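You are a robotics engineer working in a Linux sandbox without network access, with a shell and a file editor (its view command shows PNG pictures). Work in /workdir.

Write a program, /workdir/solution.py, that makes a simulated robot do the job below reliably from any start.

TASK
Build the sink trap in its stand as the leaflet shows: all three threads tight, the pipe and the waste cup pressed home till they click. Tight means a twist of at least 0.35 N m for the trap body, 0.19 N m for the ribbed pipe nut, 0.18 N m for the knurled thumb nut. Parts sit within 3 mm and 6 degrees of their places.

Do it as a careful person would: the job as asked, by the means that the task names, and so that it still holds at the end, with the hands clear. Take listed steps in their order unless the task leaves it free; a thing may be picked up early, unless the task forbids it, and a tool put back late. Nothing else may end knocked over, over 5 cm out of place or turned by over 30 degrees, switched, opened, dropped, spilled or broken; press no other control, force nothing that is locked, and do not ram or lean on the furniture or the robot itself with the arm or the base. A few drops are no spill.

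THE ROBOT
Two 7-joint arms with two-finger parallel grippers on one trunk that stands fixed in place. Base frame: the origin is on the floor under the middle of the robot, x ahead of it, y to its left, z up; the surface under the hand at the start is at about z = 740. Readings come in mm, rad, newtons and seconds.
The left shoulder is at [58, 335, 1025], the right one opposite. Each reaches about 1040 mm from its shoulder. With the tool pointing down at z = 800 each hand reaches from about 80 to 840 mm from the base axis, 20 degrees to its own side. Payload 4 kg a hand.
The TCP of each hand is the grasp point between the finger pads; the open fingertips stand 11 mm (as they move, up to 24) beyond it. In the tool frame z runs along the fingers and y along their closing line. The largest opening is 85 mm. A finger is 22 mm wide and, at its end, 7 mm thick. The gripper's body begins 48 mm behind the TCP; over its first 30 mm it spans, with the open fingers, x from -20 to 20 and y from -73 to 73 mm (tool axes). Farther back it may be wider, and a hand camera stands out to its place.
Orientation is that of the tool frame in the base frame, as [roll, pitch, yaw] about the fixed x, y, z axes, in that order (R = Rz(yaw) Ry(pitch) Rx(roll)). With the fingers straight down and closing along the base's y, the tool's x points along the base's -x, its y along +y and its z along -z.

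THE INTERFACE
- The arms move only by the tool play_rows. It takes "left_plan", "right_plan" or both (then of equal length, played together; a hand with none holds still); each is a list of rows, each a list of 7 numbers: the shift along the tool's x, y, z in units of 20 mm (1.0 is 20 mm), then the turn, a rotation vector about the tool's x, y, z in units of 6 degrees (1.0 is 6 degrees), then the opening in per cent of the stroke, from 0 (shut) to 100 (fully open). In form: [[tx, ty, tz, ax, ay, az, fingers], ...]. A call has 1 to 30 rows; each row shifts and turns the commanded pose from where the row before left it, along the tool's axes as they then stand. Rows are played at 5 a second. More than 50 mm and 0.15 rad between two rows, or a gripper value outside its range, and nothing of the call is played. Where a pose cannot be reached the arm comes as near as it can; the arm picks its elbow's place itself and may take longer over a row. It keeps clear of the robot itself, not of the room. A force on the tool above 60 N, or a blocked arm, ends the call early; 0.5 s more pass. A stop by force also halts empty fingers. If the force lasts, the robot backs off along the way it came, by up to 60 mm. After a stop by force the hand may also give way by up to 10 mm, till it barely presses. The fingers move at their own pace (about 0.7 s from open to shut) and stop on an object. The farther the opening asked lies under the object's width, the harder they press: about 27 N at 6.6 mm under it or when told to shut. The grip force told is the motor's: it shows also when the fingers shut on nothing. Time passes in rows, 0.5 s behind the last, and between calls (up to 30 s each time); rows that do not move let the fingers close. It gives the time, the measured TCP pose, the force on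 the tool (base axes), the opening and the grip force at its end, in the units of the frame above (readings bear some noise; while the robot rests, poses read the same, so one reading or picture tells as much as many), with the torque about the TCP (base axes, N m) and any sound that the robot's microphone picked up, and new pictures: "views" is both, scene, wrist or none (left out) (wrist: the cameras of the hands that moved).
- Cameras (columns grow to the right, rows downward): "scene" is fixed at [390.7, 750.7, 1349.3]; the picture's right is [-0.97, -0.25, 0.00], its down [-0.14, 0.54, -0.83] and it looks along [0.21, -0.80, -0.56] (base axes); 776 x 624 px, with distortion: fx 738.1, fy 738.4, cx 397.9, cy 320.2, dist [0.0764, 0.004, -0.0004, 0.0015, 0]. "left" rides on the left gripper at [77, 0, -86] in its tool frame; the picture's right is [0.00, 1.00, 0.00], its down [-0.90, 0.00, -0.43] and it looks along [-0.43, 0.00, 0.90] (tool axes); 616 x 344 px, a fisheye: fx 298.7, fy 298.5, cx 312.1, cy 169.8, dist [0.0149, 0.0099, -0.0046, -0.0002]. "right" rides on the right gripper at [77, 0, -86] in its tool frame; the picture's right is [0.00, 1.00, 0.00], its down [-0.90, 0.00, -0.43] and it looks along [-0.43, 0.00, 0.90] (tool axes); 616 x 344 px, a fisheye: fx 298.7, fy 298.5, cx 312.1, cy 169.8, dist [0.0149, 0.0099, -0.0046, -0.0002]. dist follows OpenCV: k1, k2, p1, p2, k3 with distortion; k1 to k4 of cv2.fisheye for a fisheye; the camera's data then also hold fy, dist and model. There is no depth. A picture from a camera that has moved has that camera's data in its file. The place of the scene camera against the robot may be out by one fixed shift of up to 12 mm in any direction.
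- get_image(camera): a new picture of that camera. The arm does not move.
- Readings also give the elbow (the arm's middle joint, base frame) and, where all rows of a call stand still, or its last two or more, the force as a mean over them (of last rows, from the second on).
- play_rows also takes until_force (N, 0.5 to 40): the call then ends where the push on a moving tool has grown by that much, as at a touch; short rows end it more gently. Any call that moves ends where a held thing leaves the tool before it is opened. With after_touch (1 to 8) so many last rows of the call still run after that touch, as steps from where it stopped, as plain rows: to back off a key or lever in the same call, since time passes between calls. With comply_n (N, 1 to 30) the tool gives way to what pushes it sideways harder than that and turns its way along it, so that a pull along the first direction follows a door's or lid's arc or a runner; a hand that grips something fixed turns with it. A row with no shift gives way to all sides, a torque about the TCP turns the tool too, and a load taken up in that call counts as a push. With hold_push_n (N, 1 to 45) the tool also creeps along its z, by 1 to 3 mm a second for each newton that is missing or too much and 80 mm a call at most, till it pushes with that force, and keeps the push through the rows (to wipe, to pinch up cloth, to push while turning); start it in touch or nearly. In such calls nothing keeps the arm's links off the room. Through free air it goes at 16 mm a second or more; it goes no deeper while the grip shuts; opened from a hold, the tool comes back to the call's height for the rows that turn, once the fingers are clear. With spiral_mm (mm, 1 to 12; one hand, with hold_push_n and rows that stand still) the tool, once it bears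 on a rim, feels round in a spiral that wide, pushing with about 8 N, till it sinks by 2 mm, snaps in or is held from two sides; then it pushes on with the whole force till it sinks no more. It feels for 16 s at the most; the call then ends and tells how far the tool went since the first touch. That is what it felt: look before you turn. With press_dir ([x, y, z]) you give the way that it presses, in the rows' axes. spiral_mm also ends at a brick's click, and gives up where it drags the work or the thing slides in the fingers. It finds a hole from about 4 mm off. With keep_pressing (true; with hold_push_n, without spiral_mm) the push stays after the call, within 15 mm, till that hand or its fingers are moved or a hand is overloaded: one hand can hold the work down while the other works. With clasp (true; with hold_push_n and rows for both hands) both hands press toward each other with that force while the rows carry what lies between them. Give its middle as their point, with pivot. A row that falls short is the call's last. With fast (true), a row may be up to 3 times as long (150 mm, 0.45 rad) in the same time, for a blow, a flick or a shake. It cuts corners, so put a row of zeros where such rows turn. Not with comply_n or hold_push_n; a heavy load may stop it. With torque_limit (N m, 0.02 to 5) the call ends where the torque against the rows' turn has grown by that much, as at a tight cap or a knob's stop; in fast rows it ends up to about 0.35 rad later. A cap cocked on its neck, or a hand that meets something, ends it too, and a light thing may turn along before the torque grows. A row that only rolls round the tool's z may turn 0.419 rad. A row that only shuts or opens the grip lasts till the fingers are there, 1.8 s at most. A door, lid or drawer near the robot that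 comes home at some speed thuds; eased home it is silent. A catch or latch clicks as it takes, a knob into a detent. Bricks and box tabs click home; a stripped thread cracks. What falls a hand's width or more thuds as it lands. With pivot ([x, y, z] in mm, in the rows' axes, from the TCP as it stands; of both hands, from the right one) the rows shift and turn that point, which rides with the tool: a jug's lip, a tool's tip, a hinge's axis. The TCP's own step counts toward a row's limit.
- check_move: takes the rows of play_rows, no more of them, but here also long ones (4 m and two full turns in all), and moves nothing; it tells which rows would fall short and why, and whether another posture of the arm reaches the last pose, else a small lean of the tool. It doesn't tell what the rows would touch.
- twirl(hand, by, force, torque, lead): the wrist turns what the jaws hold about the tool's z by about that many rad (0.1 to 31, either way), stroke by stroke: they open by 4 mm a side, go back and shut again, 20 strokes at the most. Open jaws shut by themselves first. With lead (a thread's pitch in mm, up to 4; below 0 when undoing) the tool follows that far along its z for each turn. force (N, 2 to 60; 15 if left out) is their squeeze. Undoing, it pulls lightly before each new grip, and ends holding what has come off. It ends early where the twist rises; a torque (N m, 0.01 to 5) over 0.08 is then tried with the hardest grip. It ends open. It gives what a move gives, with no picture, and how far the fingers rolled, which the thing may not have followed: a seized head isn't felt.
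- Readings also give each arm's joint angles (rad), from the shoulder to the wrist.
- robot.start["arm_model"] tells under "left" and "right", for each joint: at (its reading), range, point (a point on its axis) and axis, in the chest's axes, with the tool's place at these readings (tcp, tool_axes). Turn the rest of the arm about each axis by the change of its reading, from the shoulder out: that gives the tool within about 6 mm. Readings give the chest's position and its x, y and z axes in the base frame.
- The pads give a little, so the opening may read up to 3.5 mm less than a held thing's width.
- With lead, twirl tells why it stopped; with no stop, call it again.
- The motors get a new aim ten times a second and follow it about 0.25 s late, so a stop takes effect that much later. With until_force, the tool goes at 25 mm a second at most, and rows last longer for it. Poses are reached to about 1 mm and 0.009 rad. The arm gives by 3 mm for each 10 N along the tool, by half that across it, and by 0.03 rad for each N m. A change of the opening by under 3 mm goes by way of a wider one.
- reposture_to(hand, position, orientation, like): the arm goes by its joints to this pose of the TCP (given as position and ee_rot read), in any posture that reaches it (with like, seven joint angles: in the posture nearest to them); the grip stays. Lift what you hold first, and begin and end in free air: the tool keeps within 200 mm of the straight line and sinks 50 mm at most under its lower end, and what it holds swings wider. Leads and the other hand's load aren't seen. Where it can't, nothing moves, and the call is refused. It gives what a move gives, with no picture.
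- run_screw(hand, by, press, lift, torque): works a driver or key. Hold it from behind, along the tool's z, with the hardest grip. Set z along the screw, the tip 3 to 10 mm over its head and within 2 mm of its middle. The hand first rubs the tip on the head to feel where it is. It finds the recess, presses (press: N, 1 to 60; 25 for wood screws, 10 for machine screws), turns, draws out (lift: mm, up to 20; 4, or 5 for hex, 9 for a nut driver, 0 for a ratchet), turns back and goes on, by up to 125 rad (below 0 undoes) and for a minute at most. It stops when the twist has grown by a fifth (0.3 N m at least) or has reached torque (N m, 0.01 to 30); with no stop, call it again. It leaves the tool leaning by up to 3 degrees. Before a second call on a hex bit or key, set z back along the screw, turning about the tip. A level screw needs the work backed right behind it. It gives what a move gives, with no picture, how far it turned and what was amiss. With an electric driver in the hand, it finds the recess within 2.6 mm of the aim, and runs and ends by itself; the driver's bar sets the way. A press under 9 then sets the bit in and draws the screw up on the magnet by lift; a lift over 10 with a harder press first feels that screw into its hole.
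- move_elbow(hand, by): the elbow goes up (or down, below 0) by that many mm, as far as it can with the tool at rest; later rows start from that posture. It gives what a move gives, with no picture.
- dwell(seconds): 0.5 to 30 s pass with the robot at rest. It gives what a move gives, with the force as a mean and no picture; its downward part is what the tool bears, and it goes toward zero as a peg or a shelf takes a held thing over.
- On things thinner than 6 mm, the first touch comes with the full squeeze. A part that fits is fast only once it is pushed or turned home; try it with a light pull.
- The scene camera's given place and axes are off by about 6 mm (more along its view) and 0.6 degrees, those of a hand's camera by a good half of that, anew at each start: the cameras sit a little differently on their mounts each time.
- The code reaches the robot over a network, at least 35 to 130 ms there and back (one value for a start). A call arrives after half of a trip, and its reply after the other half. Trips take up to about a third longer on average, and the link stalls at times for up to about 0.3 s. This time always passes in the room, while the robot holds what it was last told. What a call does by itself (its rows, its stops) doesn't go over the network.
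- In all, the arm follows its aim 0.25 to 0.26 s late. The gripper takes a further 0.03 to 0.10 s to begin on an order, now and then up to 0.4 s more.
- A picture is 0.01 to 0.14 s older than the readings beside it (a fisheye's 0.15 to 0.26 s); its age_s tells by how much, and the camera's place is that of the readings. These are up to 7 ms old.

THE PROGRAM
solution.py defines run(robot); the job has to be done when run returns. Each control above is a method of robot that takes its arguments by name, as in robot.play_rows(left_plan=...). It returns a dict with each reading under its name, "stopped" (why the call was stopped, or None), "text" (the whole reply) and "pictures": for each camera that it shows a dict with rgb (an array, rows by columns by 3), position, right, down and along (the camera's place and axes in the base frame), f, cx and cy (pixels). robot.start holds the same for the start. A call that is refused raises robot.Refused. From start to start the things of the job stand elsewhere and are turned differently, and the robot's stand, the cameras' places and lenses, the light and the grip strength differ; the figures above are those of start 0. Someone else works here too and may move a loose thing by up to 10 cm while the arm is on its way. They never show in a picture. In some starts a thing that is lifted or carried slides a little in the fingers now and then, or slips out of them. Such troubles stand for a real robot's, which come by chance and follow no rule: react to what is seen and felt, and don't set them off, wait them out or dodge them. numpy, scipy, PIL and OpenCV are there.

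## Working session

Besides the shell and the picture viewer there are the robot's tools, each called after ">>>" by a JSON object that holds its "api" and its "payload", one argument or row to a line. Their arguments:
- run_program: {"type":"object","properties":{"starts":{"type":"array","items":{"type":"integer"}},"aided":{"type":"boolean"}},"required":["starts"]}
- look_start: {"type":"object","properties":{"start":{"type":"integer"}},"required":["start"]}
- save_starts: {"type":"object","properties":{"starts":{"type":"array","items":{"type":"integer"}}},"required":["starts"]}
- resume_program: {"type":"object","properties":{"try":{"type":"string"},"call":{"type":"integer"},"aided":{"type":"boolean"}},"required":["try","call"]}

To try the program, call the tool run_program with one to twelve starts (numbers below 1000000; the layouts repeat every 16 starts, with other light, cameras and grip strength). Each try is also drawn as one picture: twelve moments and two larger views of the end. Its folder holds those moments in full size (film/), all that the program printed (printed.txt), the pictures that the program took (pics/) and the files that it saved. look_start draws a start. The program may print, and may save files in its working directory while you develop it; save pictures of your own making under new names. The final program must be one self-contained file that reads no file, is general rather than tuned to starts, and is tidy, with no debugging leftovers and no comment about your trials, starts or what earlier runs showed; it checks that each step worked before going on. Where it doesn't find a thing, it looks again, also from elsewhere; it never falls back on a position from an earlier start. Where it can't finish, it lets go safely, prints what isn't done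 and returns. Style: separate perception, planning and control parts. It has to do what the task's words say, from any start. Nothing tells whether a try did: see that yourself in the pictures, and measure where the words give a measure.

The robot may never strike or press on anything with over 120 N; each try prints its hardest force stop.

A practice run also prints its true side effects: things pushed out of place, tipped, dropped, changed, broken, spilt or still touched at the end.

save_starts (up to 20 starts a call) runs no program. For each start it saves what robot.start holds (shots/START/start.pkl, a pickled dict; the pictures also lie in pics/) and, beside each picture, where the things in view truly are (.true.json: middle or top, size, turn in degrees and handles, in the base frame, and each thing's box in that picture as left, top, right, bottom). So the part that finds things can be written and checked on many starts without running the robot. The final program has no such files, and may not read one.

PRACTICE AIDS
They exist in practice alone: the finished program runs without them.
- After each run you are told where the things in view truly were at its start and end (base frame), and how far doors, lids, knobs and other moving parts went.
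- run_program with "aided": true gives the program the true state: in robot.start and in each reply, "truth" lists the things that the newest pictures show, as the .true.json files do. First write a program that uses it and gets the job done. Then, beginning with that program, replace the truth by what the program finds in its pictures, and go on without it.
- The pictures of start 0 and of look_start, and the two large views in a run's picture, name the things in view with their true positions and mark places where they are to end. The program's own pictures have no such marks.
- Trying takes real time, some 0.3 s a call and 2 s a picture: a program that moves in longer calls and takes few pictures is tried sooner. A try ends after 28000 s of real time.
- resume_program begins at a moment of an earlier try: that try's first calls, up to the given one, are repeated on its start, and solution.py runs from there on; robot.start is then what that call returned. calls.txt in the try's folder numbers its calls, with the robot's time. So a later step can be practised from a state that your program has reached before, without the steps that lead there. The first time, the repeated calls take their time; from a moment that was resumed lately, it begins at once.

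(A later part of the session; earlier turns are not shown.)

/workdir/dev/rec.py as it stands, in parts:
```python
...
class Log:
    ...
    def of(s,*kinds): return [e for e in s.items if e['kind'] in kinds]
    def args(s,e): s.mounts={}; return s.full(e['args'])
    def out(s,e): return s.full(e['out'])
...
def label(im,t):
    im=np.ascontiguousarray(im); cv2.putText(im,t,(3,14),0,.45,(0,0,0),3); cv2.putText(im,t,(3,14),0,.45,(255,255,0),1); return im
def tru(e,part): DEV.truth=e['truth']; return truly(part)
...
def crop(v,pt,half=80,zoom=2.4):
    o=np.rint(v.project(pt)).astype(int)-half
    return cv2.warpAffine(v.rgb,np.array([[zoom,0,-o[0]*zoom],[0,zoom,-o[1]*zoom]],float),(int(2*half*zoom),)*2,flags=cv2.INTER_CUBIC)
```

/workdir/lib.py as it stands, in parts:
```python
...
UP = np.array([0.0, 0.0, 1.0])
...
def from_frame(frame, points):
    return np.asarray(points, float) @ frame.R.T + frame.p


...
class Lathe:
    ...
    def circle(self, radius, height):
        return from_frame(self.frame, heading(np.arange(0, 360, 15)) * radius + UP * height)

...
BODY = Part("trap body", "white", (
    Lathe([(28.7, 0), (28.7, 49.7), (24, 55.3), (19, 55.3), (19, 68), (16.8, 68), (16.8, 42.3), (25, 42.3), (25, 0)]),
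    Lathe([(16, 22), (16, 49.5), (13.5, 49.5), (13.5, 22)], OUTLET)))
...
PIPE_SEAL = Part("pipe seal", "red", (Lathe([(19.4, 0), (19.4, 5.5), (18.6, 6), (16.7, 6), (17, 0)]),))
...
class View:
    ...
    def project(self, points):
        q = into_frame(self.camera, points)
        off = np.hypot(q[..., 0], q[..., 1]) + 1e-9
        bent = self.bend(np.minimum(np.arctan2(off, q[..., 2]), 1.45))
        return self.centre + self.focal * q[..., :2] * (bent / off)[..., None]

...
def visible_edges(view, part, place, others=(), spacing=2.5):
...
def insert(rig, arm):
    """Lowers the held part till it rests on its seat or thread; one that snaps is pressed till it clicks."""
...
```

>>> {"api": "run_program", "payload": {
  "starts": [128,129,130,131,132,134,135,136,137,138,141,142]
}}

```text
start 128: the program ran to its end; ended at 1145 s after 614 calls; force stops 0; side effects: none; picture: runs/055_start128/film.png
truly, at the start (base frame, mm): trap stand middle [565.0, -65.0, 769.0], turned -33.0 degrees; trap bowl middle [773.0, 216.0, 778.0], turned 50.0 degrees; bowl seal middle [705.0, 120.0, 756.0], turned -90.0 degrees; pipe seal middle [745.0, -190.0, 757.0], turned -90.0 degrees; sink gasket middle [650.0, -310.0, 756.0], turned -90.0 degrees; steel waste flange middle [450.0, -363.0, 748.0], turned 76.0 degrees; trap body middle [698.0, 350.0, 781.0], turned -34.0 degrees; inlet pipe middle [439.0, 100.0, 755.0], turned -89.0 degrees; ribbed pipe nut middle [734.0, -337.0, 756.0], turned -82.0 degrees; waste cup middle [822.0, -306.0, 768.0], turned 94.0 degrees; knurled thumb nut middle [783.0, 1.0, 762.0], turned 110.0 degrees; green drying board middle [655.0, -40.0, 747.0], turned -90.0 degrees
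truly, at the end (base frame, mm): trap stand middle [561.0, 0.0, 769.0], turned -91.0 degrees; trap bowl middle [562.0, 0.0, 798.0], turned 29.0 degrees; bowl seal middle [562.0, 0.0, 819.0], turned -116.0 degrees; pipe seal middle [562.0, 0.0, 892.0], turned -61.0 degrees; steel waste flange middle [562.0, 0.0, 967.0], turned 107.0 degrees; trap body middle [562.0, -10.0, 855.0], turned -90.0 degrees; inlet pipe middle [562.0, 0.0, 904.0], turned -12.0 degrees; ribbed pipe nut middle [562.0, 0.0, 890.0], turned -128.0 degrees; waste cup middle [562.0, 0.0, 951.0], turned 125.0 degrees; knurled thumb nut middle [562.0, 0.0, 978.0], turned 100.0 degrees
The trap is built.
time 1145.2 cpu 151 calls 614 pics 78 MB 196

start 129: the program ran to its end; ended at 1082 s after 576 calls; force stops 0; side effects: none; picture: runs/055_start129/film.png
truly, at the start (base frame, mm): trap stand middle [605.0, 41.0, 769.0], turned 24.0 degrees; trap bowl middle [649.0, 457.0, 778.0], turned -68.0 degrees; bowl seal middle [705.0, 220.0, 756.0], turned -90.0 degrees; pipe seal middle [745.0, -90.0, 757.0], turned -90.0 degrees; sink gasket middle [650.0, -210.0, 756.0], turned -90.0 degrees; steel waste flange middle [534.0, -130.0, 754.0], turned -126.0 degrees; trap body middle [474.0, 228.0, 777.0], turned 156.0 degrees; inlet pipe middle [740.0, 303.0, 786.0], turned -132.0 degrees; ribbed pipe nut middle [416.0, 60.0, 749.0], turned 8.0 degrees; waste cup middle [773.0, -163.0, 771.0], turned 122.0 degrees; knurled thumb nut middle [677.0, -153.0, 762.0], turned -1.0 degrees; green drying board middle [655.0, 60.0, 747.0], turned -90.0 degrees
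truly, at the end (base frame, mm): trap stand middle [561.0, -2.0, 769.0], turned 90.0 degrees; trap bowl middle [562.0, -2.0, 798.0], turned -160.0 degrees; bowl seal middle [562.0, -2.0, 819.0], turned -155.0 degrees; pipe seal middle [562.0, -3.0, 892.0], turned 17.0 degrees; sink gasket middle [562.0, -3.0, 970.0], turned -59.0 degrees; steel waste flange middle [562.0, -2.0, 967.0], turned -136.0 degrees; trap body middle [562.0, 8.0, 855.0], turned 90.0 degrees; inlet pipe middle [562.0, -2.0, 904.0], turned -162.0 degrees; ribbed pipe nut middle [562.0, -2.0, 890.0], turned -16.0 degrees; waste cup middle [562.0, -2.0, 951.0], turned 141.0 degrees; knurled thumb nut middle [562.0, -2.0, 978.0], turned 5.0 degrees
While trying to put on the pipe seal: a move was stopped: stopped in row 1 (right hand): the held thing left the tool; the commanded pose is now the measured one.
The trap is built.
time 1081.7 cpu 133 calls 576 pics 73 MB 197

start 130: the program ran to its end; ended at 1052 s after 561 calls; force stops 0; side effects: none; picture: runs/055_start130/film.png
truly, at the start (base frame, mm): trap stand middle [459.0, -188.0, 766.0], turned 70.0 degrees; trap bowl middle [484.0, 186.0, 775.0], turned 117.0 degrees; bowl seal middle [705.0, 170.0, 756.0], turned -90.0 degrees; pipe seal middle [745.0, -140.0, 757.0], turned -90.0 degrees; sink gasket middle [650.0, -260.0, 756.0], turned -90.0 degrees; steel waste flange middle [792.0, -329.0, 754.0], turned 7.0 degrees; trap body middle [693.0, 286.0, 781.0], turned 179.0 degrees; inlet pipe middle [771.0, 134.0, 786.0], turned 50.0 degrees; ribbed pipe nut middle [669.0, -160.0, 756.0], turned 93.0 degrees; waste cup middle [693.0, -358.0, 771.0], turned -171.0 degrees; knurled thumb nut middle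 [778.0, -201.0, 762.0], turned 53.0 degrees; green drying board middle [655.0, 10.0, 747.0], turned -90.0 degrees; sink trap leaflet middle [932.0, 7.0, 873.0], turned -89.0 degrees
truly, at the end (base frame, mm): trap stand middle [562.0, -1.0, 769.0], turned 90.0 degrees; trap bowl middle [562.0, -1.0, 798.0], turned 49.0 degrees; bowl seal middle [562.0, -1.0, 819.0], turned -159.0 degrees; pipe seal middle [563.0, -1.0, 892.0], turned -31.0 degrees; sink gasket middle [562.0, 0.0, 970.0], turned -61.0 degrees; trap body middle [562.0, 9.0, 855.0], turned 90.0 degrees; inlet pipe middle [562.0, -1.0, 904.0], turned 35.0 degrees; ribbed pipe nut middle [562.0, -1.0, 890.0], turned 103.0 degrees; waste cup middle [562.0, -1.0, 951.0], turned -171.0 degrees; knurled thumb nut middle [562.0, -1.0, 978.0], turned 56.0 degrees
The trap is built.
time 1052.0 cpu 133 calls 561 pics 71 MB 196

start 131: the program ran to its end; ended at 1026 s after 527 calls; force stops 0; side effects: none; picture: runs/055_start131/film.png
truly, at the start (base frame, mm): trap stand middle [729.0, -98.0, 769.0], turned 64.0 degrees; trap bowl middle [512.0, 8.0, 778.0], turned -11.0 degrees; bowl seal middle [705.0, 70.0, 756.0], turned -90.0 degrees; pipe seal middle [745.0, -240.0, 757.0], turned -90.0 degrees; sink gasket middle [650.0, -360.0, 756.0], turned -90.0 degrees; steel waste flange middle [522.0, -88.0, 754.0], turned 153.0 degrees; trap body middle [531.0, 230.0, 781.0], turned -29.0 degrees; inlet pipe middle [624.0, 151.0, 786.0], turned -46.0 degrees; ribbed pipe nut middle [618.0, 75.0, 756.0], turned 80.0 degrees; waste cup middle [792.0, -435.0, 771.0], turned -132.0 degrees; knurled thumb nut middle [708.0, -429.0, 762.0], turned 36.0 degrees; green drying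 board middle [655.0, -90.0, 747.0], turned -90.0 degrees
truly, at the end (base frame, mm): trap stand middle [396.0, 1.0, 762.0], turned 89.0 degrees; trap bowl middle [396.0, 1.0, 791.0], turned 38.0 degrees; bowl seal middle [396.0, 1.0, 812.0], turned -135.0 degrees; pipe seal middle [396.0, 1.0, 885.0], turned 0.0 degrees; sink gasket middle [396.0, 1.0, 963.0], turned -48.0 degrees; steel waste flange middle [396.0, 1.0, 960.0], turned 168.0 degrees; trap body middle [399.0, -9.0, 848.0], turned -76.0 degrees; inlet pipe middle [396.0, 1.0, 897.0], turned -80.0 degrees; ribbed pipe nut middle [396.0, 1.0, 883.0], turned 31.0 degrees; waste cup middle [396.0, 1.0, 944.0], turned -88.0 degrees; knurled thumb nut middle [396.0, 1.0, 971.0], turned 82.0 degrees; linen tray middle [620.0, 640.0, 754.0], turned -90.0 degrees
The trap is built.
time 1026.0 cpu 136 calls 527 pics 73 MB 195

start 132: the program ran to its end; ended at 1142 s after 605 calls; force stops 0; side effects: none; picture: runs/055_start132/film.png
truly, at the start (base frame, mm): trap stand middle [559.0, -164.0, 769.0], turned 84.0 degrees; trap bowl middle [720.0, -40.0, 778.0], turned 6.0 degrees; bowl seal middle [657.0, 128.0, 756.0], turned -91.0 degrees; pipe seal middle [693.0, -183.0, 757.0], turned -91.0 degrees; sink gasket middle [597.0, -302.0, 756.0], turned -91.0 degrees; steel waste flange middle [467.0, -339.0, 754.0], turned -104.0 degrees; trap body middle [540.0, 193.0, 781.0], turned -22.0 degrees; inlet pipe middle [710.0, 230.0, 786.0], turned -153.0 degrees; ribbed pipe nut middle [435.0, 28.0, 754.0], turned 168.0 degrees; waste cup middle [705.0, -390.0, 771.0], turned -22.0 degrees; knurled thumb nut middle [541.0, -368.0, 762.0], turned 70.0 degrees; green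 drying board middle [605.0, -32.0, 747.0], turned -91.0 degrees
truly, at the end (base frame, mm): trap stand middle [560.0, -2.0, 769.0], turned 90.0 degrees; trap bowl middle [560.0, -3.0, 798.0], turned -44.0 degrees; bowl seal middle [560.0, -3.0, 819.0], turned -156.0 degrees; sink gasket middle [560.0, -4.0, 970.0], turned -59.0 degrees; steel waste flange middle [560.0, -3.0, 967.0], turned -73.0 degrees; trap body middle [560.0, -13.0, 855.0], turned -91.0 degrees; inlet pipe middle [560.0, -3.0, 904.0], turned -171.0 degrees; ribbed pipe nut middle [560.0, -3.0, 890.0], turned 77.0 degrees; waste cup middle [560.0, -3.0, 951.0], turned -32.0 degrees; knurled thumb nut middle [560.0, -3.0, 978.0], turned -171.0 degrees; linen tray middle [570.0, 690.0, 754.0], turned -90.0 degrees
While trying to put on the thumb nut: the thumb nut left the fingers.
The trap is built.
time 1141.9 cpu 139 calls 605 pics 85 MB 196

start 134: the program ran to its end; ended at 1061 s after 562 calls; force stops 0; side effects: none; picture: runs/055_start134/film.png
truly, at the start (base frame, mm): trap stand middle [742.0, 282.0, 769.0], turned -49.0 degrees; trap bowl middle [527.0, 98.0, 778.0], turned -43.0 degrees; bowl seal middle [705.0, 120.0, 756.0], turned -90.0 degrees; pipe seal middle [745.0, -190.0, 757.0], turned -90.0 degrees; sink gasket middle [650.0, -310.0, 756.0], turned -90.0 degrees; steel waste flange middle [414.0, -157.0, 748.0], turned -102.0 degrees; trap body middle [578.0, 319.0, 781.0], turned -141.0 degrees; inlet pipe middle [773.0, -74.0, 786.0], turned 17.0 degrees; ribbed pipe nut middle [791.0, 79.0, 756.0], turned 134.0 degrees; waste cup middle [563.0, -129.0, 771.0], turned 76.0 degrees; knurled thumb nut middle [644.0, 7.0, 762.0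], turned -114.0 degrees; green drying board middle [655.0, -40.0, 747.0], turned -90.0 degrees
truly, at the end (base frame, mm): trap stand middle [427.0, -17.0, 762.0], turned -90.0 degrees; trap bowl middle [427.0, -17.0, 791.0], turned -105.0 degrees; bowl seal middle [427.0, -17.0, 812.0], turned 162.0 degrees; sink gasket middle [427.0, -17.0, 963.0], turned -44.0 degrees; steel waste flange middle [428.0, -17.0, 960.0], turned -84.0 degrees; trap body middle [427.0, -7.0, 848.0], turned 89.0 degrees; inlet pipe middle [427.0, -17.0, 897.0], turned 32.0 degrees; ribbed pipe nut middle [427.0, -17.0, 883.0], turned 89.0 degrees; waste cup middle [427.0, -17.0, 944.0], turned 49.0 degrees; knurled thumb nut middle [427.0, -17.0, 971.0], turned -99.0 degrees
The trap is built.
time 1061.2 cpu 125 calls 562 pics 70 MB 196

start 135: the program ran to its end; ended at 1147 s after 612 calls; force stops 0; side effects: none; picture: runs/055_start135/film.png
truly, at the start (base frame, mm): trap stand middle [640.0, -32.0, 769.0], turned 178.0 degrees; trap bowl middle [771.0, 318.0, 778.0], turned 145.0 degrees; bowl seal middle [705.0, 120.0, 756.0], turned -90.0 degrees; pipe seal middle [745.0, -190.0, 757.0], turned -90.0 degrees; sink gasket middle [650.0, -310.0, 756.0], turned -90.0 degrees; steel waste flange middle [766.0, -369.0, 754.0], turned 118.0 degrees; trap body middle [478.0, 16.0, 778.0], turned -88.0 degrees; inlet pipe middle [505.0, 259.0, 786.0], turned -21.0 degrees; ribbed pipe nut middle [576.0, -178.0, 756.0], turned -101.0 degrees; waste cup middle [786.0, -81.0, 771.0], turned -24.0 degrees; knurled thumb nut middle [832.0, -283.0, 753.0], turned 83.0 degrees; green drying board middle [655.0, -40.0, 747.0], turned -90.0 degrees
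truly, at the end (base frame, mm): trap stand middle [427.0, -122.0, 762.0], turned -90.0 degrees; trap bowl middle [427.0, -122.0, 791.0], turned 104.0 degrees; bowl seal middle [427.0, -122.0, 812.0], turned -132.0 degrees; pipe seal middle [428.0, -122.0, 885.0], turned -18.0 degrees; sink gasket middle [427.0, -122.0, 963.0], turned -57.0 degrees; steel waste flange middle [427.0, -121.0, 960.0], turned 158.0 degrees; trap body middle [427.0, -132.0, 848.0], turned -90.0 degrees; inlet pipe middle [427.0, -122.0, 897.0], turned -49.0 degrees; ribbed pipe nut middle [427.0, -122.0, 883.0], turned -159.0 degrees; waste cup middle [427.0, -122.0, 944.0], turned -20.0 degrees; knurled thumb nut middle [427.0, -122.0, 971.0], turned -94.0 degrees
The trap is built.
time 1147.1 cpu 151 calls 612 pics 87 MB 200

start 136: the program ran to its end; ended at 1123 s after 598 calls; force stops 0; side effects: none; picture: runs/055_start136/film.png
truly, at the start (base frame, mm): trap stand middle [608.0, 34.0, 769.0], turned -95.0 degrees; trap bowl middle [768.0, -50.0, 778.0], turned -131.0 degrees; bowl seal middle [705.0, 170.0, 756.0], turned -90.0 degrees; pipe seal middle [745.0, -140.0, 757.0], turned -90.0 degrees; sink gasket middle [650.0, -260.0, 756.0], turned -90.0 degrees; steel waste flange middle [566.0, -354.0, 754.0], turned -167.0 degrees; trap body middle [466.0, 109.0, 776.0], turned 172.0 degrees; inlet pipe middle [447.0, 249.0, 755.0], turned 88.0 degrees; ribbed pipe nut middle [374.0, -43.0, 749.0], turned -57.0 degrees; waste cup middle [786.0, -338.0, 771.0], turned 90.0 degrees; knurled thumb nut middle [796.0, -126.0, 762.0], turned 13.0 degrees; green drying board middle [655.0, 10.0, 747.0], turned -90.0 degrees
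truly, at the end (base frame, mm): trap stand middle [589.0, 1.0, 769.0], turned -90.0 degrees; trap bowl middle [590.0, 0.0, 798.0], turned 166.0 degrees; bowl seal middle [589.0, 0.0, 819.0], turned 176.0 degrees; pipe seal middle [590.0, 1.0, 892.0], turned -4.0 degrees; sink gasket middle [589.0, 0.0, 970.0], turned -63.0 degrees; steel waste flange middle [590.0, 0.0, 967.0], turned -138.0 degrees; trap body middle [590.0, 10.0, 855.0], turned 90.0 degrees; inlet pipe middle [590.0, 0.0, 904.0], turned -179.0 degrees; ribbed pipe nut middle [590.0, 0.0, 890.0], turned -68.0 degrees; waste cup middle [590.0, 0.0, 951.0], turned 120.0 degrees; knurled thumb nut middle [590.0, 0.0, 978.0], turned 1.0 degrees
The trap is built.
time 1122.7 cpu 135 calls 598 pics 76 MB 197

start 137: the program ran to its end; ended at 1039 s after 563 calls; force stops 0; side effects: none; picture: runs/055_start137/film.png
truly, at the start (base frame, mm): trap stand middle [451.0, -63.0, 766.0], turned 178.0 degrees; trap bowl middle [766.0, 333.0, 778.0], turned -170.0 degrees; bowl seal middle [705.0, 120.0, 756.0], turned -90.0 degrees; pipe seal middle [745.0, -190.0, 757.0], turned -90.0 degrees; sink gasket middle [650.0, -310.0, 756.0], turned -90.0 degrees; steel waste flange middle [613.0, -179.0, 754.0], turned -116.0 degrees; trap body middle [569.0, 299.0, 781.0], turned -170.0 degrees; inlet pipe middle [807.0, 23.0, 786.0], turned 100.0 degrees; ribbed pipe nut middle [628.0, 88.0, 756.0], turned 64.0 degrees; waste cup middle [696.0, -398.0, 771.0], turned -16.0 degrees; knurled thumb nut middle [781.0, -243.0, 762.0], turned -25.0 degrees; green drying board middle [655.0, -40.0, 747.0], turned -90.0 degrees
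truly, at the end (base frame, mm): trap stand middle [560.0, -30.0, 769.0], turned 90.0 degrees; trap bowl middle [561.0, -30.0, 798.0], turned 94.0 degrees; bowl seal middle [561.0, -29.0, 819.0], turned 170.0 degrees; pipe seal middle [560.0, -29.0, 892.0], turned 0.0 degrees; sink gasket middle [561.0, -29.0, 970.0], turned -61.0 degrees; steel waste flange middle [561.0, -30.0, 967.0], turned -100.0 degrees; trap body middle [561.0, -19.0, 855.0], turned 90.0 degrees; inlet pipe middle [561.0, -30.0, 904.0], turned 99.0 degrees; ribbed pipe nut middle [561.0, -30.0, 890.0], turned 20.0 degrees; knurled thumb nut middle [561.0, -30.0, 978.0], turned -20.0 degrees
The trap is built.
time 1039.1 cpu 127 calls 563 pics 69 MB 197

start 138: the program ran to its end; ended at 918 s after 473 calls; force stops 0; side effects: none; picture: runs/055_start138/film.png
truly, at the start (base frame, mm): trap stand middle [653.0, 26.0, 769.0], turned 91.0 degrees; trap bowl middle [546.0, 242.0, 778.0], turned -179.0 degrees; bowl seal middle [705.0, 220.0, 756.0], turned -90.0 degrees; pipe seal middle [745.0, -90.0, 757.0], turned -90.0 degrees; sink gasket middle [650.0, -210.0, 756.0], turned -90.0 degrees; steel waste flange middle [737.0, -251.0, 754.0], turned -72.0 degrees; trap body middle [495.0, 124.0, 781.0], turned -176.0 degrees; inlet pipe middle [390.0, 202.0, 779.0], turned 89.0 degrees; ribbed pipe nut middle [496.0, -176.0, 756.0], turned -69.0 degrees; waste cup middle [778.0, 40.0, 771.0], turned -128.0 degrees; knurled thumb nut middle [445.0, -3.0, 756.0], turned 139.0 degrees; green drying board middle [655.0, 60.0, 747.0], turned -90.0 degrees
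truly, at the end (base frame, mm): trap stand middle [574.0, 1.0, 769.0], turned 90.0 degrees; trap bowl middle [466.0, -38.0, 770.0], turned 117.0 degrees; bowl seal middle [447.0, -47.0, 769.0], turned 114.0 degrees; pipe seal middle [358.0, -93.0, 767.0], turned -70.0 degrees; sink gasket middle [650.0, -210.0, 756.0], turned -90.0 degrees; steel waste flange middle [737.0, -251.0, 754.0], turned -72.0 degrees; trap body middle [410.0, -55.0, 770.0], turned 117.0 degrees; inlet pipe middle [371.0, -86.0, 768.0], turned 117.0 degrees; ribbed pipe nut middle [496.0, -176.0, 756.0], turned -69.0 degrees; waste cup middle [778.0, 40.0, 771.0], turned -128.0 degrees; knurled thumb nut middle [445.0, -2.0, 756.0], turned 139.0 degrees
While trying to put on the pipe seal: a move was stopped: stopped in row 3 (right hand): the held thing left the tool; the commanded pose is now the measured one.
While trying to put on the pipe seal: the pipe seal is not on the trap.
While trying to put on the pipe seal: the pipe seal is nowhere to be seen.
While trying to put on the pipe seal: the pipe seal is nowhere to be seen.
While trying to put on the pipe seal: the pipe seal is nowhere to be seen.
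While trying to put on the pipe seal: the pipe seal is nowhere to be seen.
While trying to put on the pipe seal: the pipe seal is nowhere to be seen.
Not done: put on the pipe seal; put on the pipe nut; tighten the pipe nut; put on the waste cup; put on the sink gasket; put on the waste flange; put on the thumb nut; tighten the thumb nut; turn the outlet along the stand; press the snaps home
time 917.7 cpu 214 calls 473 pics 142 MB 212

start 141: the program ran to its end; ended at 1171 s after 634 calls; force stops 0; side effects: none; picture: runs/055_start141/film.png
truly, at the start (base frame, mm): trap stand middle [527.0, 66.0, 769.0], turned 1.0 degrees; trap bowl middle [355.0, 122.0, 771.0], turned 161.0 degrees; bowl seal middle [655.0, 170.0, 756.0], turned -90.0 degrees; pipe seal middle [695.0, -140.0, 757.0], turned -90.0 degrees; sink gasket middle [600.0, -260.0, 756.0], turned -90.0 degrees; steel waste flange middle [701.0, -261.0, 754.0], turned -85.0 degrees; trap body middle [544.0, 224.0, 781.0], turned 86.0 degrees; inlet pipe middle [614.0, 351.0, 786.0], turned -24.0 degrees; ribbed pipe nut middle [605.0, -111.0, 756.0], turned 156.0 degrees; waste cup middle [424.0, -75.0, 764.0], turned 34.0 degrees; knurled thumb nut middle [392.0, -197.0, 755.0], turned -59.0 degrees; green drying board middle [605.0, 10.0, 747.0], turned -90.0 degrees
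truly, at the end (base frame, mm): trap stand middle [546.0, 17.0, 769.0], turned -90.0 degrees; trap bowl middle [546.0, 17.0, 798.0], turned -116.0 degrees; bowl seal middle [546.0, 17.0, 819.0], turned -86.0 degrees; sink gasket middle [546.0, 17.0, 970.0], turned -61.0 degrees; steel waste flange middle [546.0, 17.0, 967.0], turned -40.0 degrees; trap body middle [546.0, 27.0, 855.0], turned 90.0 degrees; inlet pipe middle [546.0, 17.0, 904.0], turned -54.0 degrees; ribbed pipe nut middle [546.0, 17.0, 890.0], turned 68.0 degrees; waste cup middle [546.0, 17.0, 951.0], turned -27.0 degrees; knurled thumb nut middle [546.0, 17.0, 978.0], turned 44.0 degrees
While trying to put on the trap body: the trap body left the fingers.
While trying to put on the pipe seal: the pipe seal was not gripped well.
The trap is built.
time 1171.1 cpu 135 calls 634 pics 87 MB 196

start 142: the program ran to its end; ended at 1092 s after 583 calls; force stops 0; side effects: none; picture: runs/055_start142/film.png
truly, at the start (base frame, mm): trap stand middle [637.0, -10.0, 769.0], turned -70.0 degrees; trap bowl middle [492.0, 228.0, 778.0], turned -117.0 degrees; bowl seal middle [655.0, 170.0, 756.0], turned -90.0 degrees; pipe seal middle [695.0, -140.0, 757.0], turned -90.0 degrees; sink gasket middle [600.0, -260.0, 756.0], turned -90.0 degrees; steel waste flange middle [756.0, -259.0, 754.0], turned -99.0 degrees; trap body middle [667.0, 331.0, 781.0], turned -108.0 degrees; inlet pipe middle [742.0, 167.0, 786.0], turned -89.0 degrees; ribbed pipe nut middle [384.0, 13.0, 749.0], turned 30.0 degrees; waste cup middle [622.0, -347.0, 771.0], turned -46.0 degrees; knurled thumb nut middle [394.0, 96.0, 755.0], turned -122.0 degrees; green drying board middle [605.0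, 10.0, 747.0], turned -90.0 degrees
truly, at the end (base frame, mm): trap stand middle [531.0, 0.0, 769.0], turned -90.0 degrees; trap bowl middle [531.0, 1.0, 798.0], turned -79.0 degrees; bowl seal middle [531.0, 1.0, 819.0], turned -68.0 degrees; sink gasket middle [531.0, 1.0, 970.0], turned -54.0 degrees; steel waste flange middle [531.0, 1.0, 967.0], turned -67.0 degrees; trap body middle [531.0, -9.0, 855.0], turned -90.0 degrees; inlet pipe middle [531.0, 1.0, 904.0], turned -103.0 degrees; ribbed pipe nut middle [531.0, 1.0, 890.0], turned 16.0 degrees; waste cup middle [531.0, 1.0, 951.0], turned -58.0 degrees; knurled thumb nut middle [531.0, 1.0, 978.0], turned -140.0 degrees
The trap is built.
time 1092.1 cpu 129 calls 583 pics 76 MB 195
```

```bash
cd /workdir; grep -n "outlet\|upright stand\|upright trap body\|pressed\|turning left" runs/055_start131/trace.txt | cut -c1-200; tail -22 runs/055_start131/trace.txt | cut -c1-220; echo; grep -n "put on the pipe seal" runs/055_start138/trace.txt | head -3; awk '/== put on the pipe seal/{f=1} f' runs/055_start138/trace.txt | head -48 | cut -c1-250
```

```text
45: 134 #59   upright stand [ 0.3 -0.1 -0.3] yaw -1.0 edges 0.51
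92: 245 #134   upright trap body [ 0.7  0.6 -0.1] yaw 0.7 edges 0.65
104: 321 #168   upright trap body [ 0.1 -0.4 -0.1] yaw 0.4 edges 0.69
109: 365 #185   turning left 0
110: 365 #185 == turn the outlet along the stand
111: 373 #188   upright trap body [-0.5 -0.1 -0. ] yaw -7.5 edges 0.53
113: 373 #188   upright stand [ 0.2 -0.5 -0.1] yaw 0.4 edges 0.49
114: 373 #188 outlet off by -3.5  
116: 389 #196   upright trap body [ 0.2 -0.5 -0. ] yaw -1.4 edges 0.54
118: 389 #196   upright stand [ 0.  -0.1 -0.1] yaw 0.0 edges 0.51
119: 389 #196 outlet off by -1.5  
127: 408 #207   upright trap body [ 0.2 -0.1 -0.1] yaw -3.9 edges 0.64
195: 652 #332   turning left 0
299:1003 #515   turning left 0
300:1003 #515 == turn the outlet along the stand
301:1010 #518   upright trap body [-0.3 -1.8 -0. ] yaw 6.3 edges 0.46
303:1010 #518   upright stand [-0.1 -0.6 -0. ] yaw 0.3 edges 0.50
304:1010 #518 outlet off by 0.5  
308:1022 #525 pressed -0.5 [ 0.5 -0.1  0.6] ['heard', 'heard']
 923 #484   shut 27.9 29.1 [-0.2 -0.5  0.8] [-0. -0.  0.] ['heard', 'heard']
 930 #485   stroke 254/254 False dz -0.9 [-2.5  0.8  2. ] [-0.1  0.2  0. ] 27.9 ['heard', 'heard'] 
 938 #489   shut 28.0 28.7 [ 1.  -1.3  0.3] [ 0.  0. -0.] ['heard', 'heard']
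 945 #490   stroke 251/251 False dz -0.5 [-2.4  1.1  2. ] [ 0.1 -0.   0.1] 28.0 ['heard', 'heard'] 
 953 #495   shut 28.2 28.6 [0.1 1.2 0.5] [-0.   0.1 -0. ] ['heard', 'heard']
 961 #496   stroke 253/252 False dz -0.6 [-3.5  0.8  1.4] [0.  0.2 0. ] 28.2 ['heard', 'heard'] 
 970 #502   shut 28.0 28.7 [-1.4  0.6 -0.3] [ 0.   0.1 -0. ] ['heard', 'heard']
 972 #503   stroke 53/52 False dz -0.1 [-2.4 -0.7  2.1] [-0.1  0.3  0. ] 28.0 ['heard', 'heard'] 
 976 #507   shut 27.9 28.6 [-0.3  1.3  0.5] [ 0.1 -0.1  0. ] ['heard', 'heard']
 984 #508   stroke 76/90 True dz -0.2 [-0.2 -0.8  0.6] [-0.  -0.1 -0.1] 27.9 ['heard', 'heard'] 
1003 #515   turning left 0
1003 #515 == turn the outlet along the stand
1010 #518   upright trap body [-0.3 -1.8 -0. ] yaw 6.3 edges 0.46
1010 #518   > tower trap body L([397.5  -1.  814. ] t0.0 y-90) err  
1010 #518   upright stand [-0.1 -0.6 -0. ] yaw 0.3 edges 0.50
1010 #518 outlet off by 0.5  
1010 #518 == press the snaps home
1014 #520   upright thumb nut [-0.5  1.1  0. ] yaw 0.0 edges 0.61
1014 #520   > tower thumb nut L([397.    0.1 956. ] t0.0 y48) err  
1022 #525 pressed -0.5 [ 0.5 -0.1  0.6] ['heard', 'heard']
1023 #526 == take the hands clear
1026 #527 PRINT The trap is built.

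140: 434 #225 == put on the pipe seal
167: 501 #274 PRINT While trying to put on the pipe seal: a move was stopped: stopped in row 3 (right hand): the held thing left the tool; the commanded pose is now the measured one.
168: 511 #280 == put on the pipe seal
 434 #225 == put on the pipe seal
 434 #225 grasp pipe seal ('right', P([ 745.4 -105.5  779.7] y-180 l[1. 1.]), 3, 12.8)
 444 #230   again pipe seal L([746.1 -89.  753.6] t0.9 y0) a771 s0.93 e0.79
 444 #230   > close pipe seal L([746.3 -89.1 754. ] t0.0 y0) err  
 444 #230 grasp pipe seal ('right', P([732.3 -97.1 778.5] y-240 l[0. 0.]), 0, 12.8)
 451 #234   again pipe seal L([746.3 -89.4 754.1] t0.8 y0) a737 s0.89 e0.82
 451 #234   > close pipe seal L([746.2 -89.3 754. ] t0.0 y0) err  
 463 #242   gripped pipe seal 6.9 22.1 [-0.4 -0.2 -0.3] [ 0.5 -0.5 -0.8]
 464 #243   > lifted pipe seal L([745.6 -89.8 788.7] t0.3 y-0) err  
 468 #245   in hand pipe seal [1.  0.1 0.4] [ 1.4 -0.8  0. ] edges 0.72 -> 0.73
 468 #245   upright inlet pipe [0.3 0.3 0. ] yaw 0.0 edges 0.62
 468 #245   > tower inlet pipe L([575.6   2.  865.5] t0.0 y-15) err  
 475 #251   > lined up pipe seal L([575.1   2.1 950.2] t0.1 y90) err  
 475 #251   > lined up inlet pipe L([575.6   2.  865.5] t0.0 y-15) err  
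 477 #253   in hand pipe seal [0.3 0.2 0.3] [ 0.6  0.3 -0. ] edges 0.74 -> 0.74
 477 #253   upright inlet pipe [-0.  -0.1  0. ] yaw -0.0 edges 0.55
 477 #253   > tower inlet pipe L([575.5   1.9 865.5] t0.0 y-15) err  
 479 #255   low [ 0.  -0.   0.4] [-0.3 -0.4 -0.5] L([  1.1 -15.8  24.8] t177.9 y-60)  
 480 #256   low [-0.1 -0.2 -0.2] [-0.1 -0.6  0.5] L([  1.1 -15.8  24.8] t177.9 y-60)  
 486 #261   low [-0.3  0.3 -0. ] [ 0.7 -0.1  0.4] L([  1.1 -15.8  24.8] t177.9 y-60)  
 490 #265   > released pipe seal L([575.5   1.9 889. ] t0.0 y0) err  
 490 #265   > released inlet pipe L([575.5   1.9 865.5] t0.0 y-15) err  
 492 #267   seal pipe seal 0.64 t10 z48 | 0.76 t16 z49 | 0.73 t15 z48 |
 500 #272   tamp pipe seal 40.470937787229104 [-0.3 -0.5  0.7] 35.1
 500 #273   > tamped pipe seal L([575.5   1.9 889. ] t0.0 y0) err  
 500 #273   > tamped inlet pipe L([575.5   1.9 865.5] t0.0 y-15) err  
 501 #274   ! ['heard: thud', 'stopped in row 3 (right hand): the held thing left the tool; the commanded pose is now the measured one']
 501 #274 PRINT While trying to put on the pipe seal: a move was stopped: stopped in row 3 (right hand): the held thing left the tool; the commanded pose is now the measured one.
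 511 #280 == put on the pipe seal
 514 #282   seal pipe seal
 518 #284   seal pipe seal
 524 #286   seal pipe seal
 524 #286 PRINT While trying to put on the pipe seal: the pipe seal is not on the trap.
 534 #292 == put on the pipe seal
 555 #305   found pipe seal None
 583 #322   found pipe seal None
 583 #322   found pipe nut L([ 499.8 -175.3  745.9] t14.5 y0) a5969 s0.69 e0.78
 583 #322   found waste cup L([778.1  41.1 745.6] t2.0 y0) a14104 s0.68 e0.61
 583 #322   found waste flange L([ 738.5 -250.4  746.2] t0.6 y-0) a15802 s0.87 e0.83
 583 #322   found thumb nut None
 583 #322   found sink gasket L([ 651.2 -209.2  755. ] t0.7 y-0) a4305 s0.74 e0.72
 583 #322   found pipe seal None
 583 #322   > located pipe seal None err  
 583 #322 PRINT While trying to put on the pipe seal: the pipe seal is nowhere to be seen.
 610 #327 == put on the pipe seal
 627 #339   elbow left [ -95.3 -107.1   34.5] -> [-18.2 -27.4   1.1] room 834
 634 #342   found pipe seal None
 661 #359   found pipe seal None
```

View /workdir/runs/055_start138/film.png

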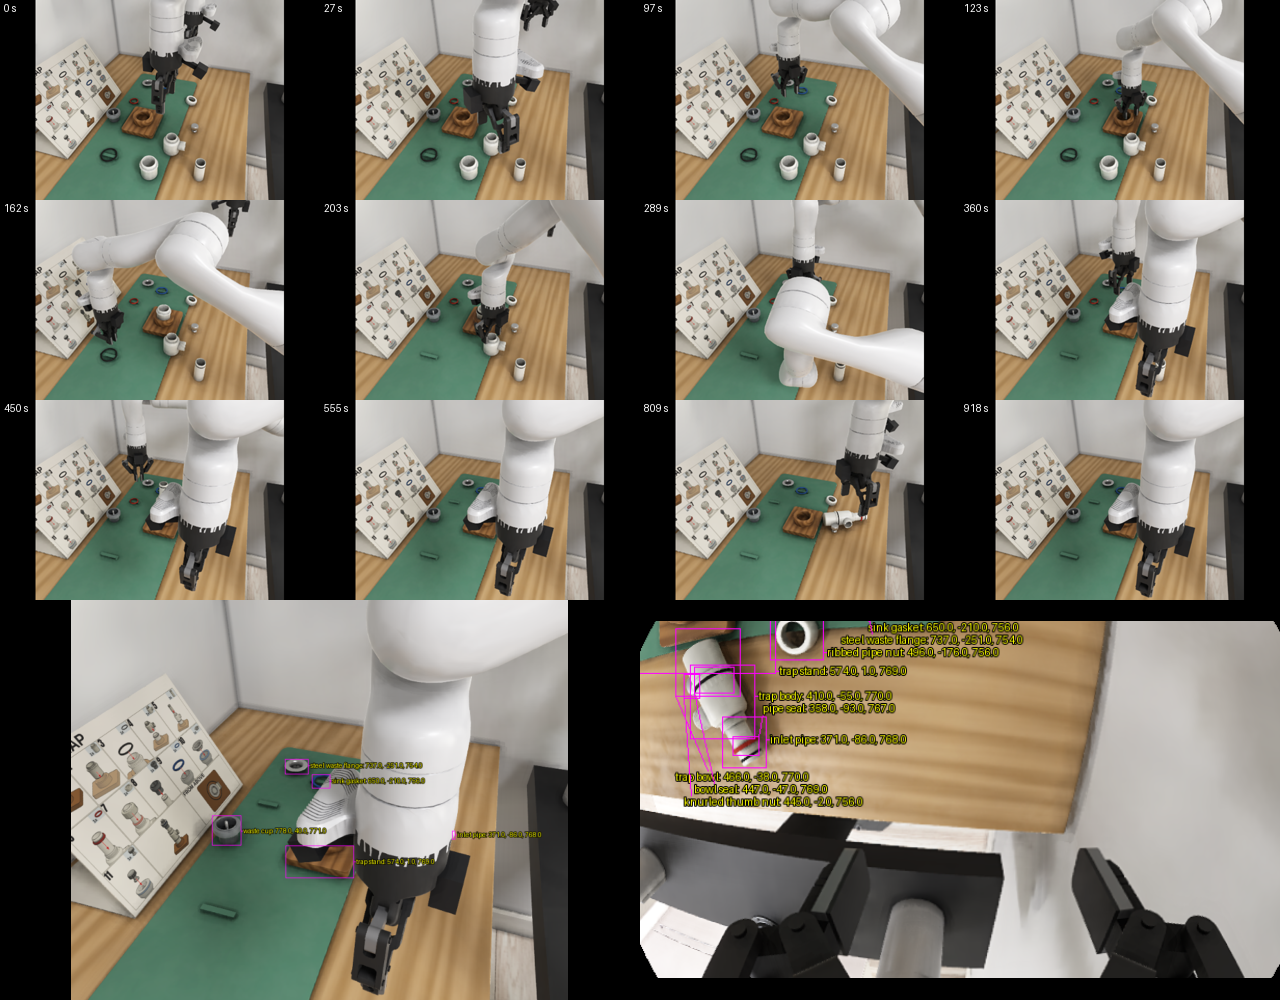

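```bash
cd /workdir; for r in runs/055_* runs/048_*; do echo "== ${r#runs/}"; grep -E "  seal pipe seal|tamp pipe seal|left the tool" $r/trace.txt | sed -E 's/([0-9]\.[0-9])[0-9]{3,}/\1/g; s/  +/ /g' | grep -v PRINT | cut -c1-110; done; sed -n 268,276p runs/055_start138/calls.txt
```

```text
== 055_start128
 525 #300 seal pipe seal 0.78 t7 z49 | 0.79 t7 z49 | 0.78 t7 z49 |
 536 #303 tamp pipe seal -0.2 [ 0.5 -0.1 4.4] 34.0
 539 #306 seal pipe seal 0.87 t1 z0 | 0.84 t8 z3 | 0.80 t8 z5 |
== 055_start129
 482 #269 seal pipe seal 0.67 t10 z46 | 0.70 t9 z45 | 0.68 t16 z48 |
 488 #272 tamp pipe seal 42.6 [-1.1 -0.3 -0.6] 34.6
 489 #273 ! ['stopped in row 1 (right hand): the held thing left the tool; the commanded pose is now the measu
 502 #281 seal pipe seal 0.57 t7 z45 | 0.59 t8 z45 | 0.56 t7 z45 |
 517 #288 tamp pipe seal -0.0 [-1.2 -0.7 4.7] 33.6
 520 #291 seal pipe seal 0.81 t1 z0 | 0.83 t8 z3 | 0.83 t8 z1 |
== 055_start130
 478 #267 seal pipe seal 0.72 t7 z46 | 0.79 t14 z46 | 0.77 t9 z45 |
 491 #274 tamp pipe seal -0.0 [-0.9 -1.2 4.9] 34.0
 494 #277 seal pipe seal 0.90 t1 z0 | 0.80 t8 z5 | 0.78 t9 z8 |
== 055_start131
 467 #252 seal pipe seal 0.86 t0 z0 | 0.85 t8 z3 | 0.85 t8 z3 |
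== 055_start132
 484 #265 seal pipe seal 0.87 t1 z0 | 0.73 t8 z11 | 0.72 t8 z11 |
== 055_start134
 491 #272 seal pipe seal 0.83 t7 z49 | 0.84 t7 z49 | 0.83 t7 z49 |
 506 #279 tamp pipe seal 0.0 [-0.9 0.9 5.1] 34.4
 509 #282 seal pipe seal 0.90 t0 z0 | 0.89 t7 z1 | 0.89 t7 z1 |
== 055_start135
 488 #261 seal pipe seal 0.89 t0 z0 | 0.84 t7 z1 | 0.83 t8 z1 |
== 055_start136
 533 #308 seal pipe seal 0.75 t13 z48 | 0.79 t7 z49 | 0.78 t7 z49 |
 544 #312 tamp pipe seal -0.0 [-1.5 -0.4 6. ] 34.2
 546 #315 seal pipe seal 0.90 t1 z0 | 0.86 t7 z1 | 0.85 t7 z1 |
== 055_start137
 483 #274 seal pipe seal 0.85 t0 z0 | 0.81 t8 z1 | 0.81 t7 z1 |
== 055_start138
 492 #267 seal pipe seal 0.64 t10 z48 | 0.76 t16 z49 | 0.73 t15 z48 |
 500 #272 tamp pipe seal 40.4 [-0.3 -0.5 0.7] 35.1
 501 #274 ! ['heard: thud', 'stopped in row 3 (right hand): the held thing left the tool; the commanded pose i
 514 #282 seal pipe seal
 518 #284 seal pipe seal
 524 #286 seal pipe seal
== 055_start141
 207 #117 ! ['stopped in row 3 (left hand): the held thing left the tool; the commanded pose is now the measur
 539 #310 seal pipe seal 0.84 t1 z0 | 0.85 t7 z1 | 0.83 t7 z1 |
== 055_start142
 457 #246 seal pipe seal 0.87 t1 z0 | 0.82 t6 z1 | 0.81 t6 z1 |
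== 048_start100
 165 #83 ! ['stopped in row 1 (left hand): the held thing left the tool; the commanded pose is now the measure
 468 #257 seal pipe seal 0.78 t16 z47 | 0.78 t16 z47 | 0.77 t15 z47 |
 478 #263 tamp pipe seal 41.8 [-0.3 -0.4 1.8] 34.2
 480 #266 seal pipe seal 0.76 t16 z47 | 0.78 t17 z48 | 0.78 t19 z49 |
 486 #270 tamp pipe seal 42.1 [ 0.3 0.3 -0.5] 34.2
 487 #271 ! ['stopped in row 1 (right hand): the held thing left the tool; the commanded pose is now the measu
 500 #279 seal pipe seal 0.67 t9 z45 | 0.77 t11 z45 | 0.74 t10 z45 |
 510 #282 tamp pipe seal -0.1 [-0.4 -0.3 4.1] 33.4
 513 #285 seal pipe seal 0.89 t0 z0 | 0.86 t6 z1 | 0.85 t6 z1 |
== 048_start101
 510 #277 seal pipe seal 0.91 t0 z-0 | 0.88 t7 z1 | 0.88 t7 z0 |
== 048_start103
 492 #285 seal pipe seal 0.84 t0 z-0 | 0.82 t7 z1 | 0.82 t7 z1 |
 870 #510 ! ['heard: thud', 'stopped in row 11 (right hand): the held thing left the tool; the commanded pose 
== 048_start104
 558 #331 seal pipe seal 0.64 t9 z45 | 0.71 t14 z46 | 0.71 t11 z45 |
 572 #338 tamp pipe seal -0.3 [-0.6 -0.2 5.8] 34.6
 574 #341 seal pipe seal 0.82 t1 z0 | 0.81 t8 z1 | 0.80 t7 z1 |
 786 #437 ! ['stopped in row 2 (right hand): the held thing left the tool; the commanded pose is now the measu
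== 048_start105
 146 #70 ! ['stopped in row 3 (left hand): the held thing left the tool; the commanded pose is now the measure
 586 #348 seal pipe seal 0.85 t1 z-0 | 0.83 t8 z1 | 0.82 t8 z3 |
== 048_start106
 460 #260 seal pipe seal 0.87 t1 z0 | 0.85 t7 z1 | 0.83 t7 z1 |
 778 #433 ! ['heard: thud', 'stopped in row 9 (right hand): the held thing left the tool; the commanded pose i
 842 #471 ! ['stopped in row 14 (left hand): the held thing left the tool; the commanded pose is now the measu
== 048_start107
 117 #56 ! ['stopped in row 3 (right hand): the held thing left the tool; the commanded pose is now the measur
 249 #153 ! ['stopped in row 9 (left hand): the held thing left the tool; the commanded pose is now the measur
 584 #342 seal pipe seal 0.71 t8 z47 | 0.74 t14 z47 | 0.72 t8 z47 |
 598 #348 tamp pipe seal -0.2 [-1.1 -0.8 4. ] 34.3
 601 #351 seal pipe seal 0.88 t1 z0 | 0.83 t7 z1 | 0.81 t7 z1 |
== 048_start109
 476 #284 seal pipe seal 0.88 t0 z0 | 0.84 t7 z1 | 0.84 t7 z1 |
== 048_start110
 532 #295 seal pipe seal 0.84 t1 z0 | 0.82 t8 z1 | 0.80 t7 z1 |
== 048_start96
 532 #297 seal pipe seal 0.91 t1 z0 | 0.90 t8 z1 | 0.88 t7 z1 |
== 048_start97
 482 #259 seal pipe seal 0.75 t13 z48 | 0.77 t8 z47 | 0.76 t8 z48 |
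 495 #265 tamp pipe seal -0.1 [-1.3 -0.6 4.9] 34.3
 498 #268 seal pipe seal 0.85 t0 z0 | 0.83 t8 z1 | 0.81 t8 z1 |
== 048_start98
 510 #287 seal pipe seal 0.68 t13 z49 | 0.71 t7 z50 | 0.69 t8 z48 |
 518 #292 tamp pipe seal 47.7 [-1.1 -0.7 0.7] 34.7
 520 #295 seal pipe seal 0.75 t6 z47 | 0.75 t6 z47 | 0.74 t7 z47 |
 535 #302 tamp pipe seal -0.1 [0.2 0. 4. ] 33.8
 538 #305 seal pipe seal 0.85 t1 z0 | 0.78 t8 z1 | 0.76 t8 z1 |
 899 #506 ! ['heard: thud', 'stopped in row 10 (right hand): the held thing left the tool; the commanded pose 
 959 #545 ! ['heard: thud', 'stopped in row 8 (right hand): the held thing left the tool; the commanded pose i
268 493.6 s play_rows
269 494.6 s play_rows
270 495.6 s play_rows
271 496.6 s play_rows
272 499.5 s play_rows
273 500.4 s play_rows
274 501.4 s play_rows
275 504.0 s dwell
276 505.1 s play_rows
```

```bash
cd /workdir; cat > w/t9.py <<'E'
import sys; sys.path.insert(0,'/workdir/dev')
from rec import *
ims=[]
for s in (138,129):
    L=Log('055_start%d'%s); row=[]
    for e in L.of('find_seal'):
        a=L.args(e)
        if a[1] is PIPE_SEAL: row.append(label(crop(a[0],a[2].p+UP*45,55,3),'%d #%d %s'%(s,e['call'],L.out(e) and '%.0f'%L.out(e).tilt)))
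    ims.append(np.hstack((row+[np.zeros((330,330,3),np.uint8)]*4)[:4]))
L=Log('055_start131'); row=[]
for e in L.of('find_upright'):
    a=L.args(e)
    if a[1] is BODY and e['call'] in (188,196,207,518):
        v=a[0]; o=L.out(e); im=v.rgb.copy(); E=visible_edges(v,BODY,o,[tuple(k) for k in a[3]])
        im=crop(v,o.p+UP*35,55,3); org=np.rint(v.project(o.p+UP*35))-55
        for p in E.pixels: cv2.circle(im,tuple(np.int32((p-org)*3)),1,(255,0,0),-1)
        row.append(label(im,'131 #%d yaw %.0f'%(e['call'],o.yaw)))
ims.append(np.hstack(row))
cv2.imwrite('w/t2.png',np.vstack(ims)[...,::-1])
E
python3 w/t9.py
```

```text
(no output)
```

View /workdir/w/t2.png

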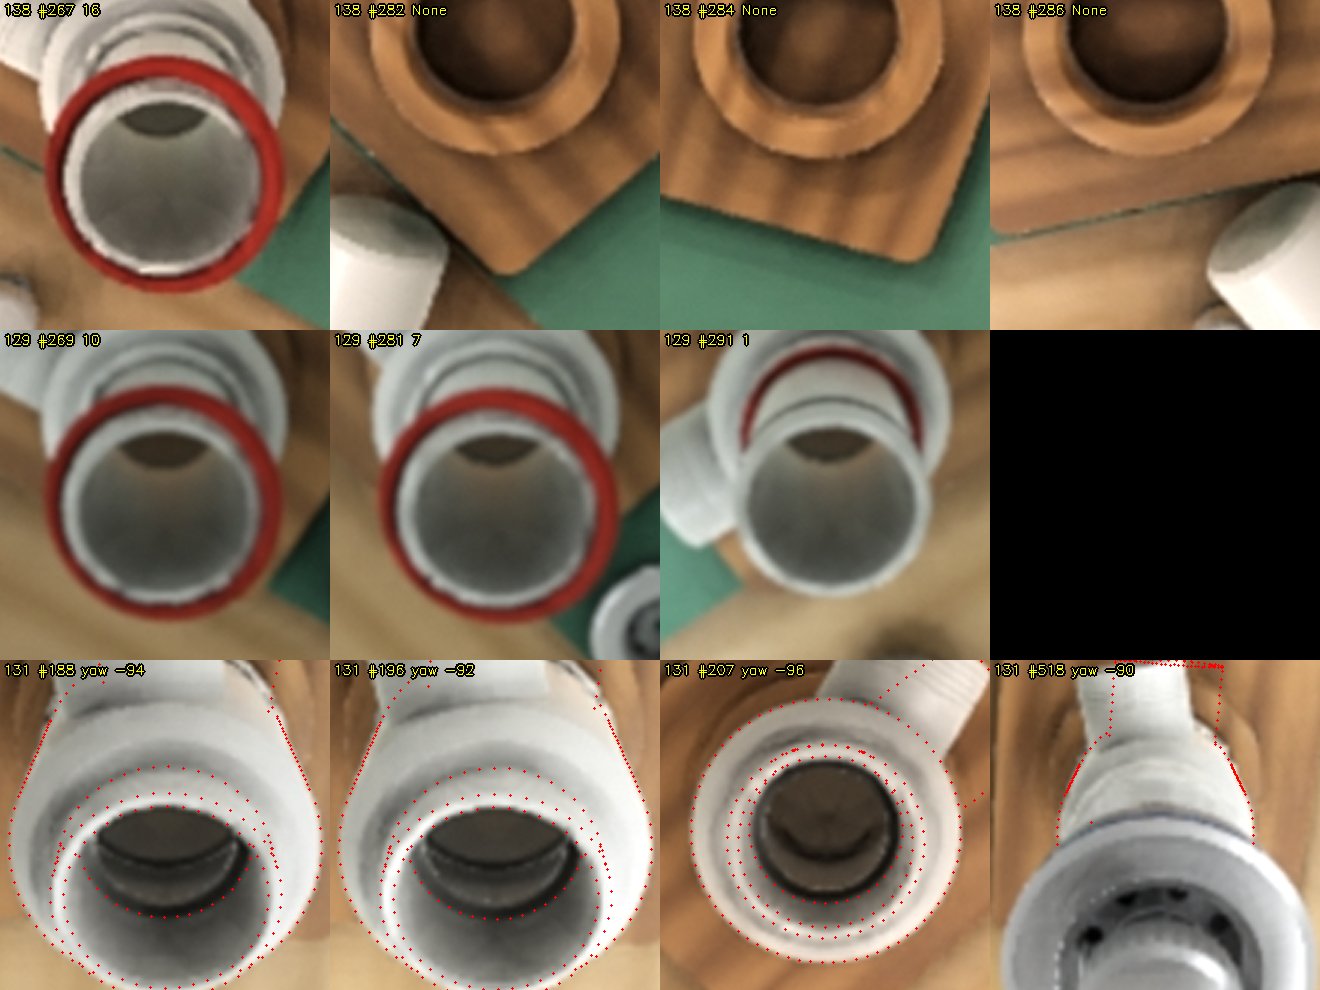

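```bash
cd /workdir; cat > w/t9.py <<'E'
import sys; sys.path.insert(0,'/workdir/dev')
from rec import *
import glob
ims=[]
for run in ('048_start100','048_start101','048_start96','055_start131','055_start134','055_start129'):
    L=Log(run); es=[e for e in L.of('find_upright') if L.args(e)[1] is BODY]
    for e in (es[-2],es[-1]):
        a=L.args(e); v=a[0]; o=L.out(e); E=visible_edges(v,BODY,o,[tuple(k) for k in a[3]])
        c=from_frame(o,[32,0,31]); h=36 if e is es[-1] else 72; z=162/h
        im=crop(v,c,h,z); org=np.rint(v.project(c))-h
        for p in E.pixels: cv2.circle(im,tuple(np.int32((p-org)*z)),1,(255,0,0),-1)
        ims.append(label(im,'%s #%d yaw %.0f %s'%(run[9:],e['call'],o.yaw,tru(e,BODY)[-6:])))
cv2.imwrite('w/t2.png',np.vstack([np.hstack(ims[k:k+4]) for k in (0,4,8)])[...,::-1])
E
python3 w/t9.py
```

```text
(no output)
```

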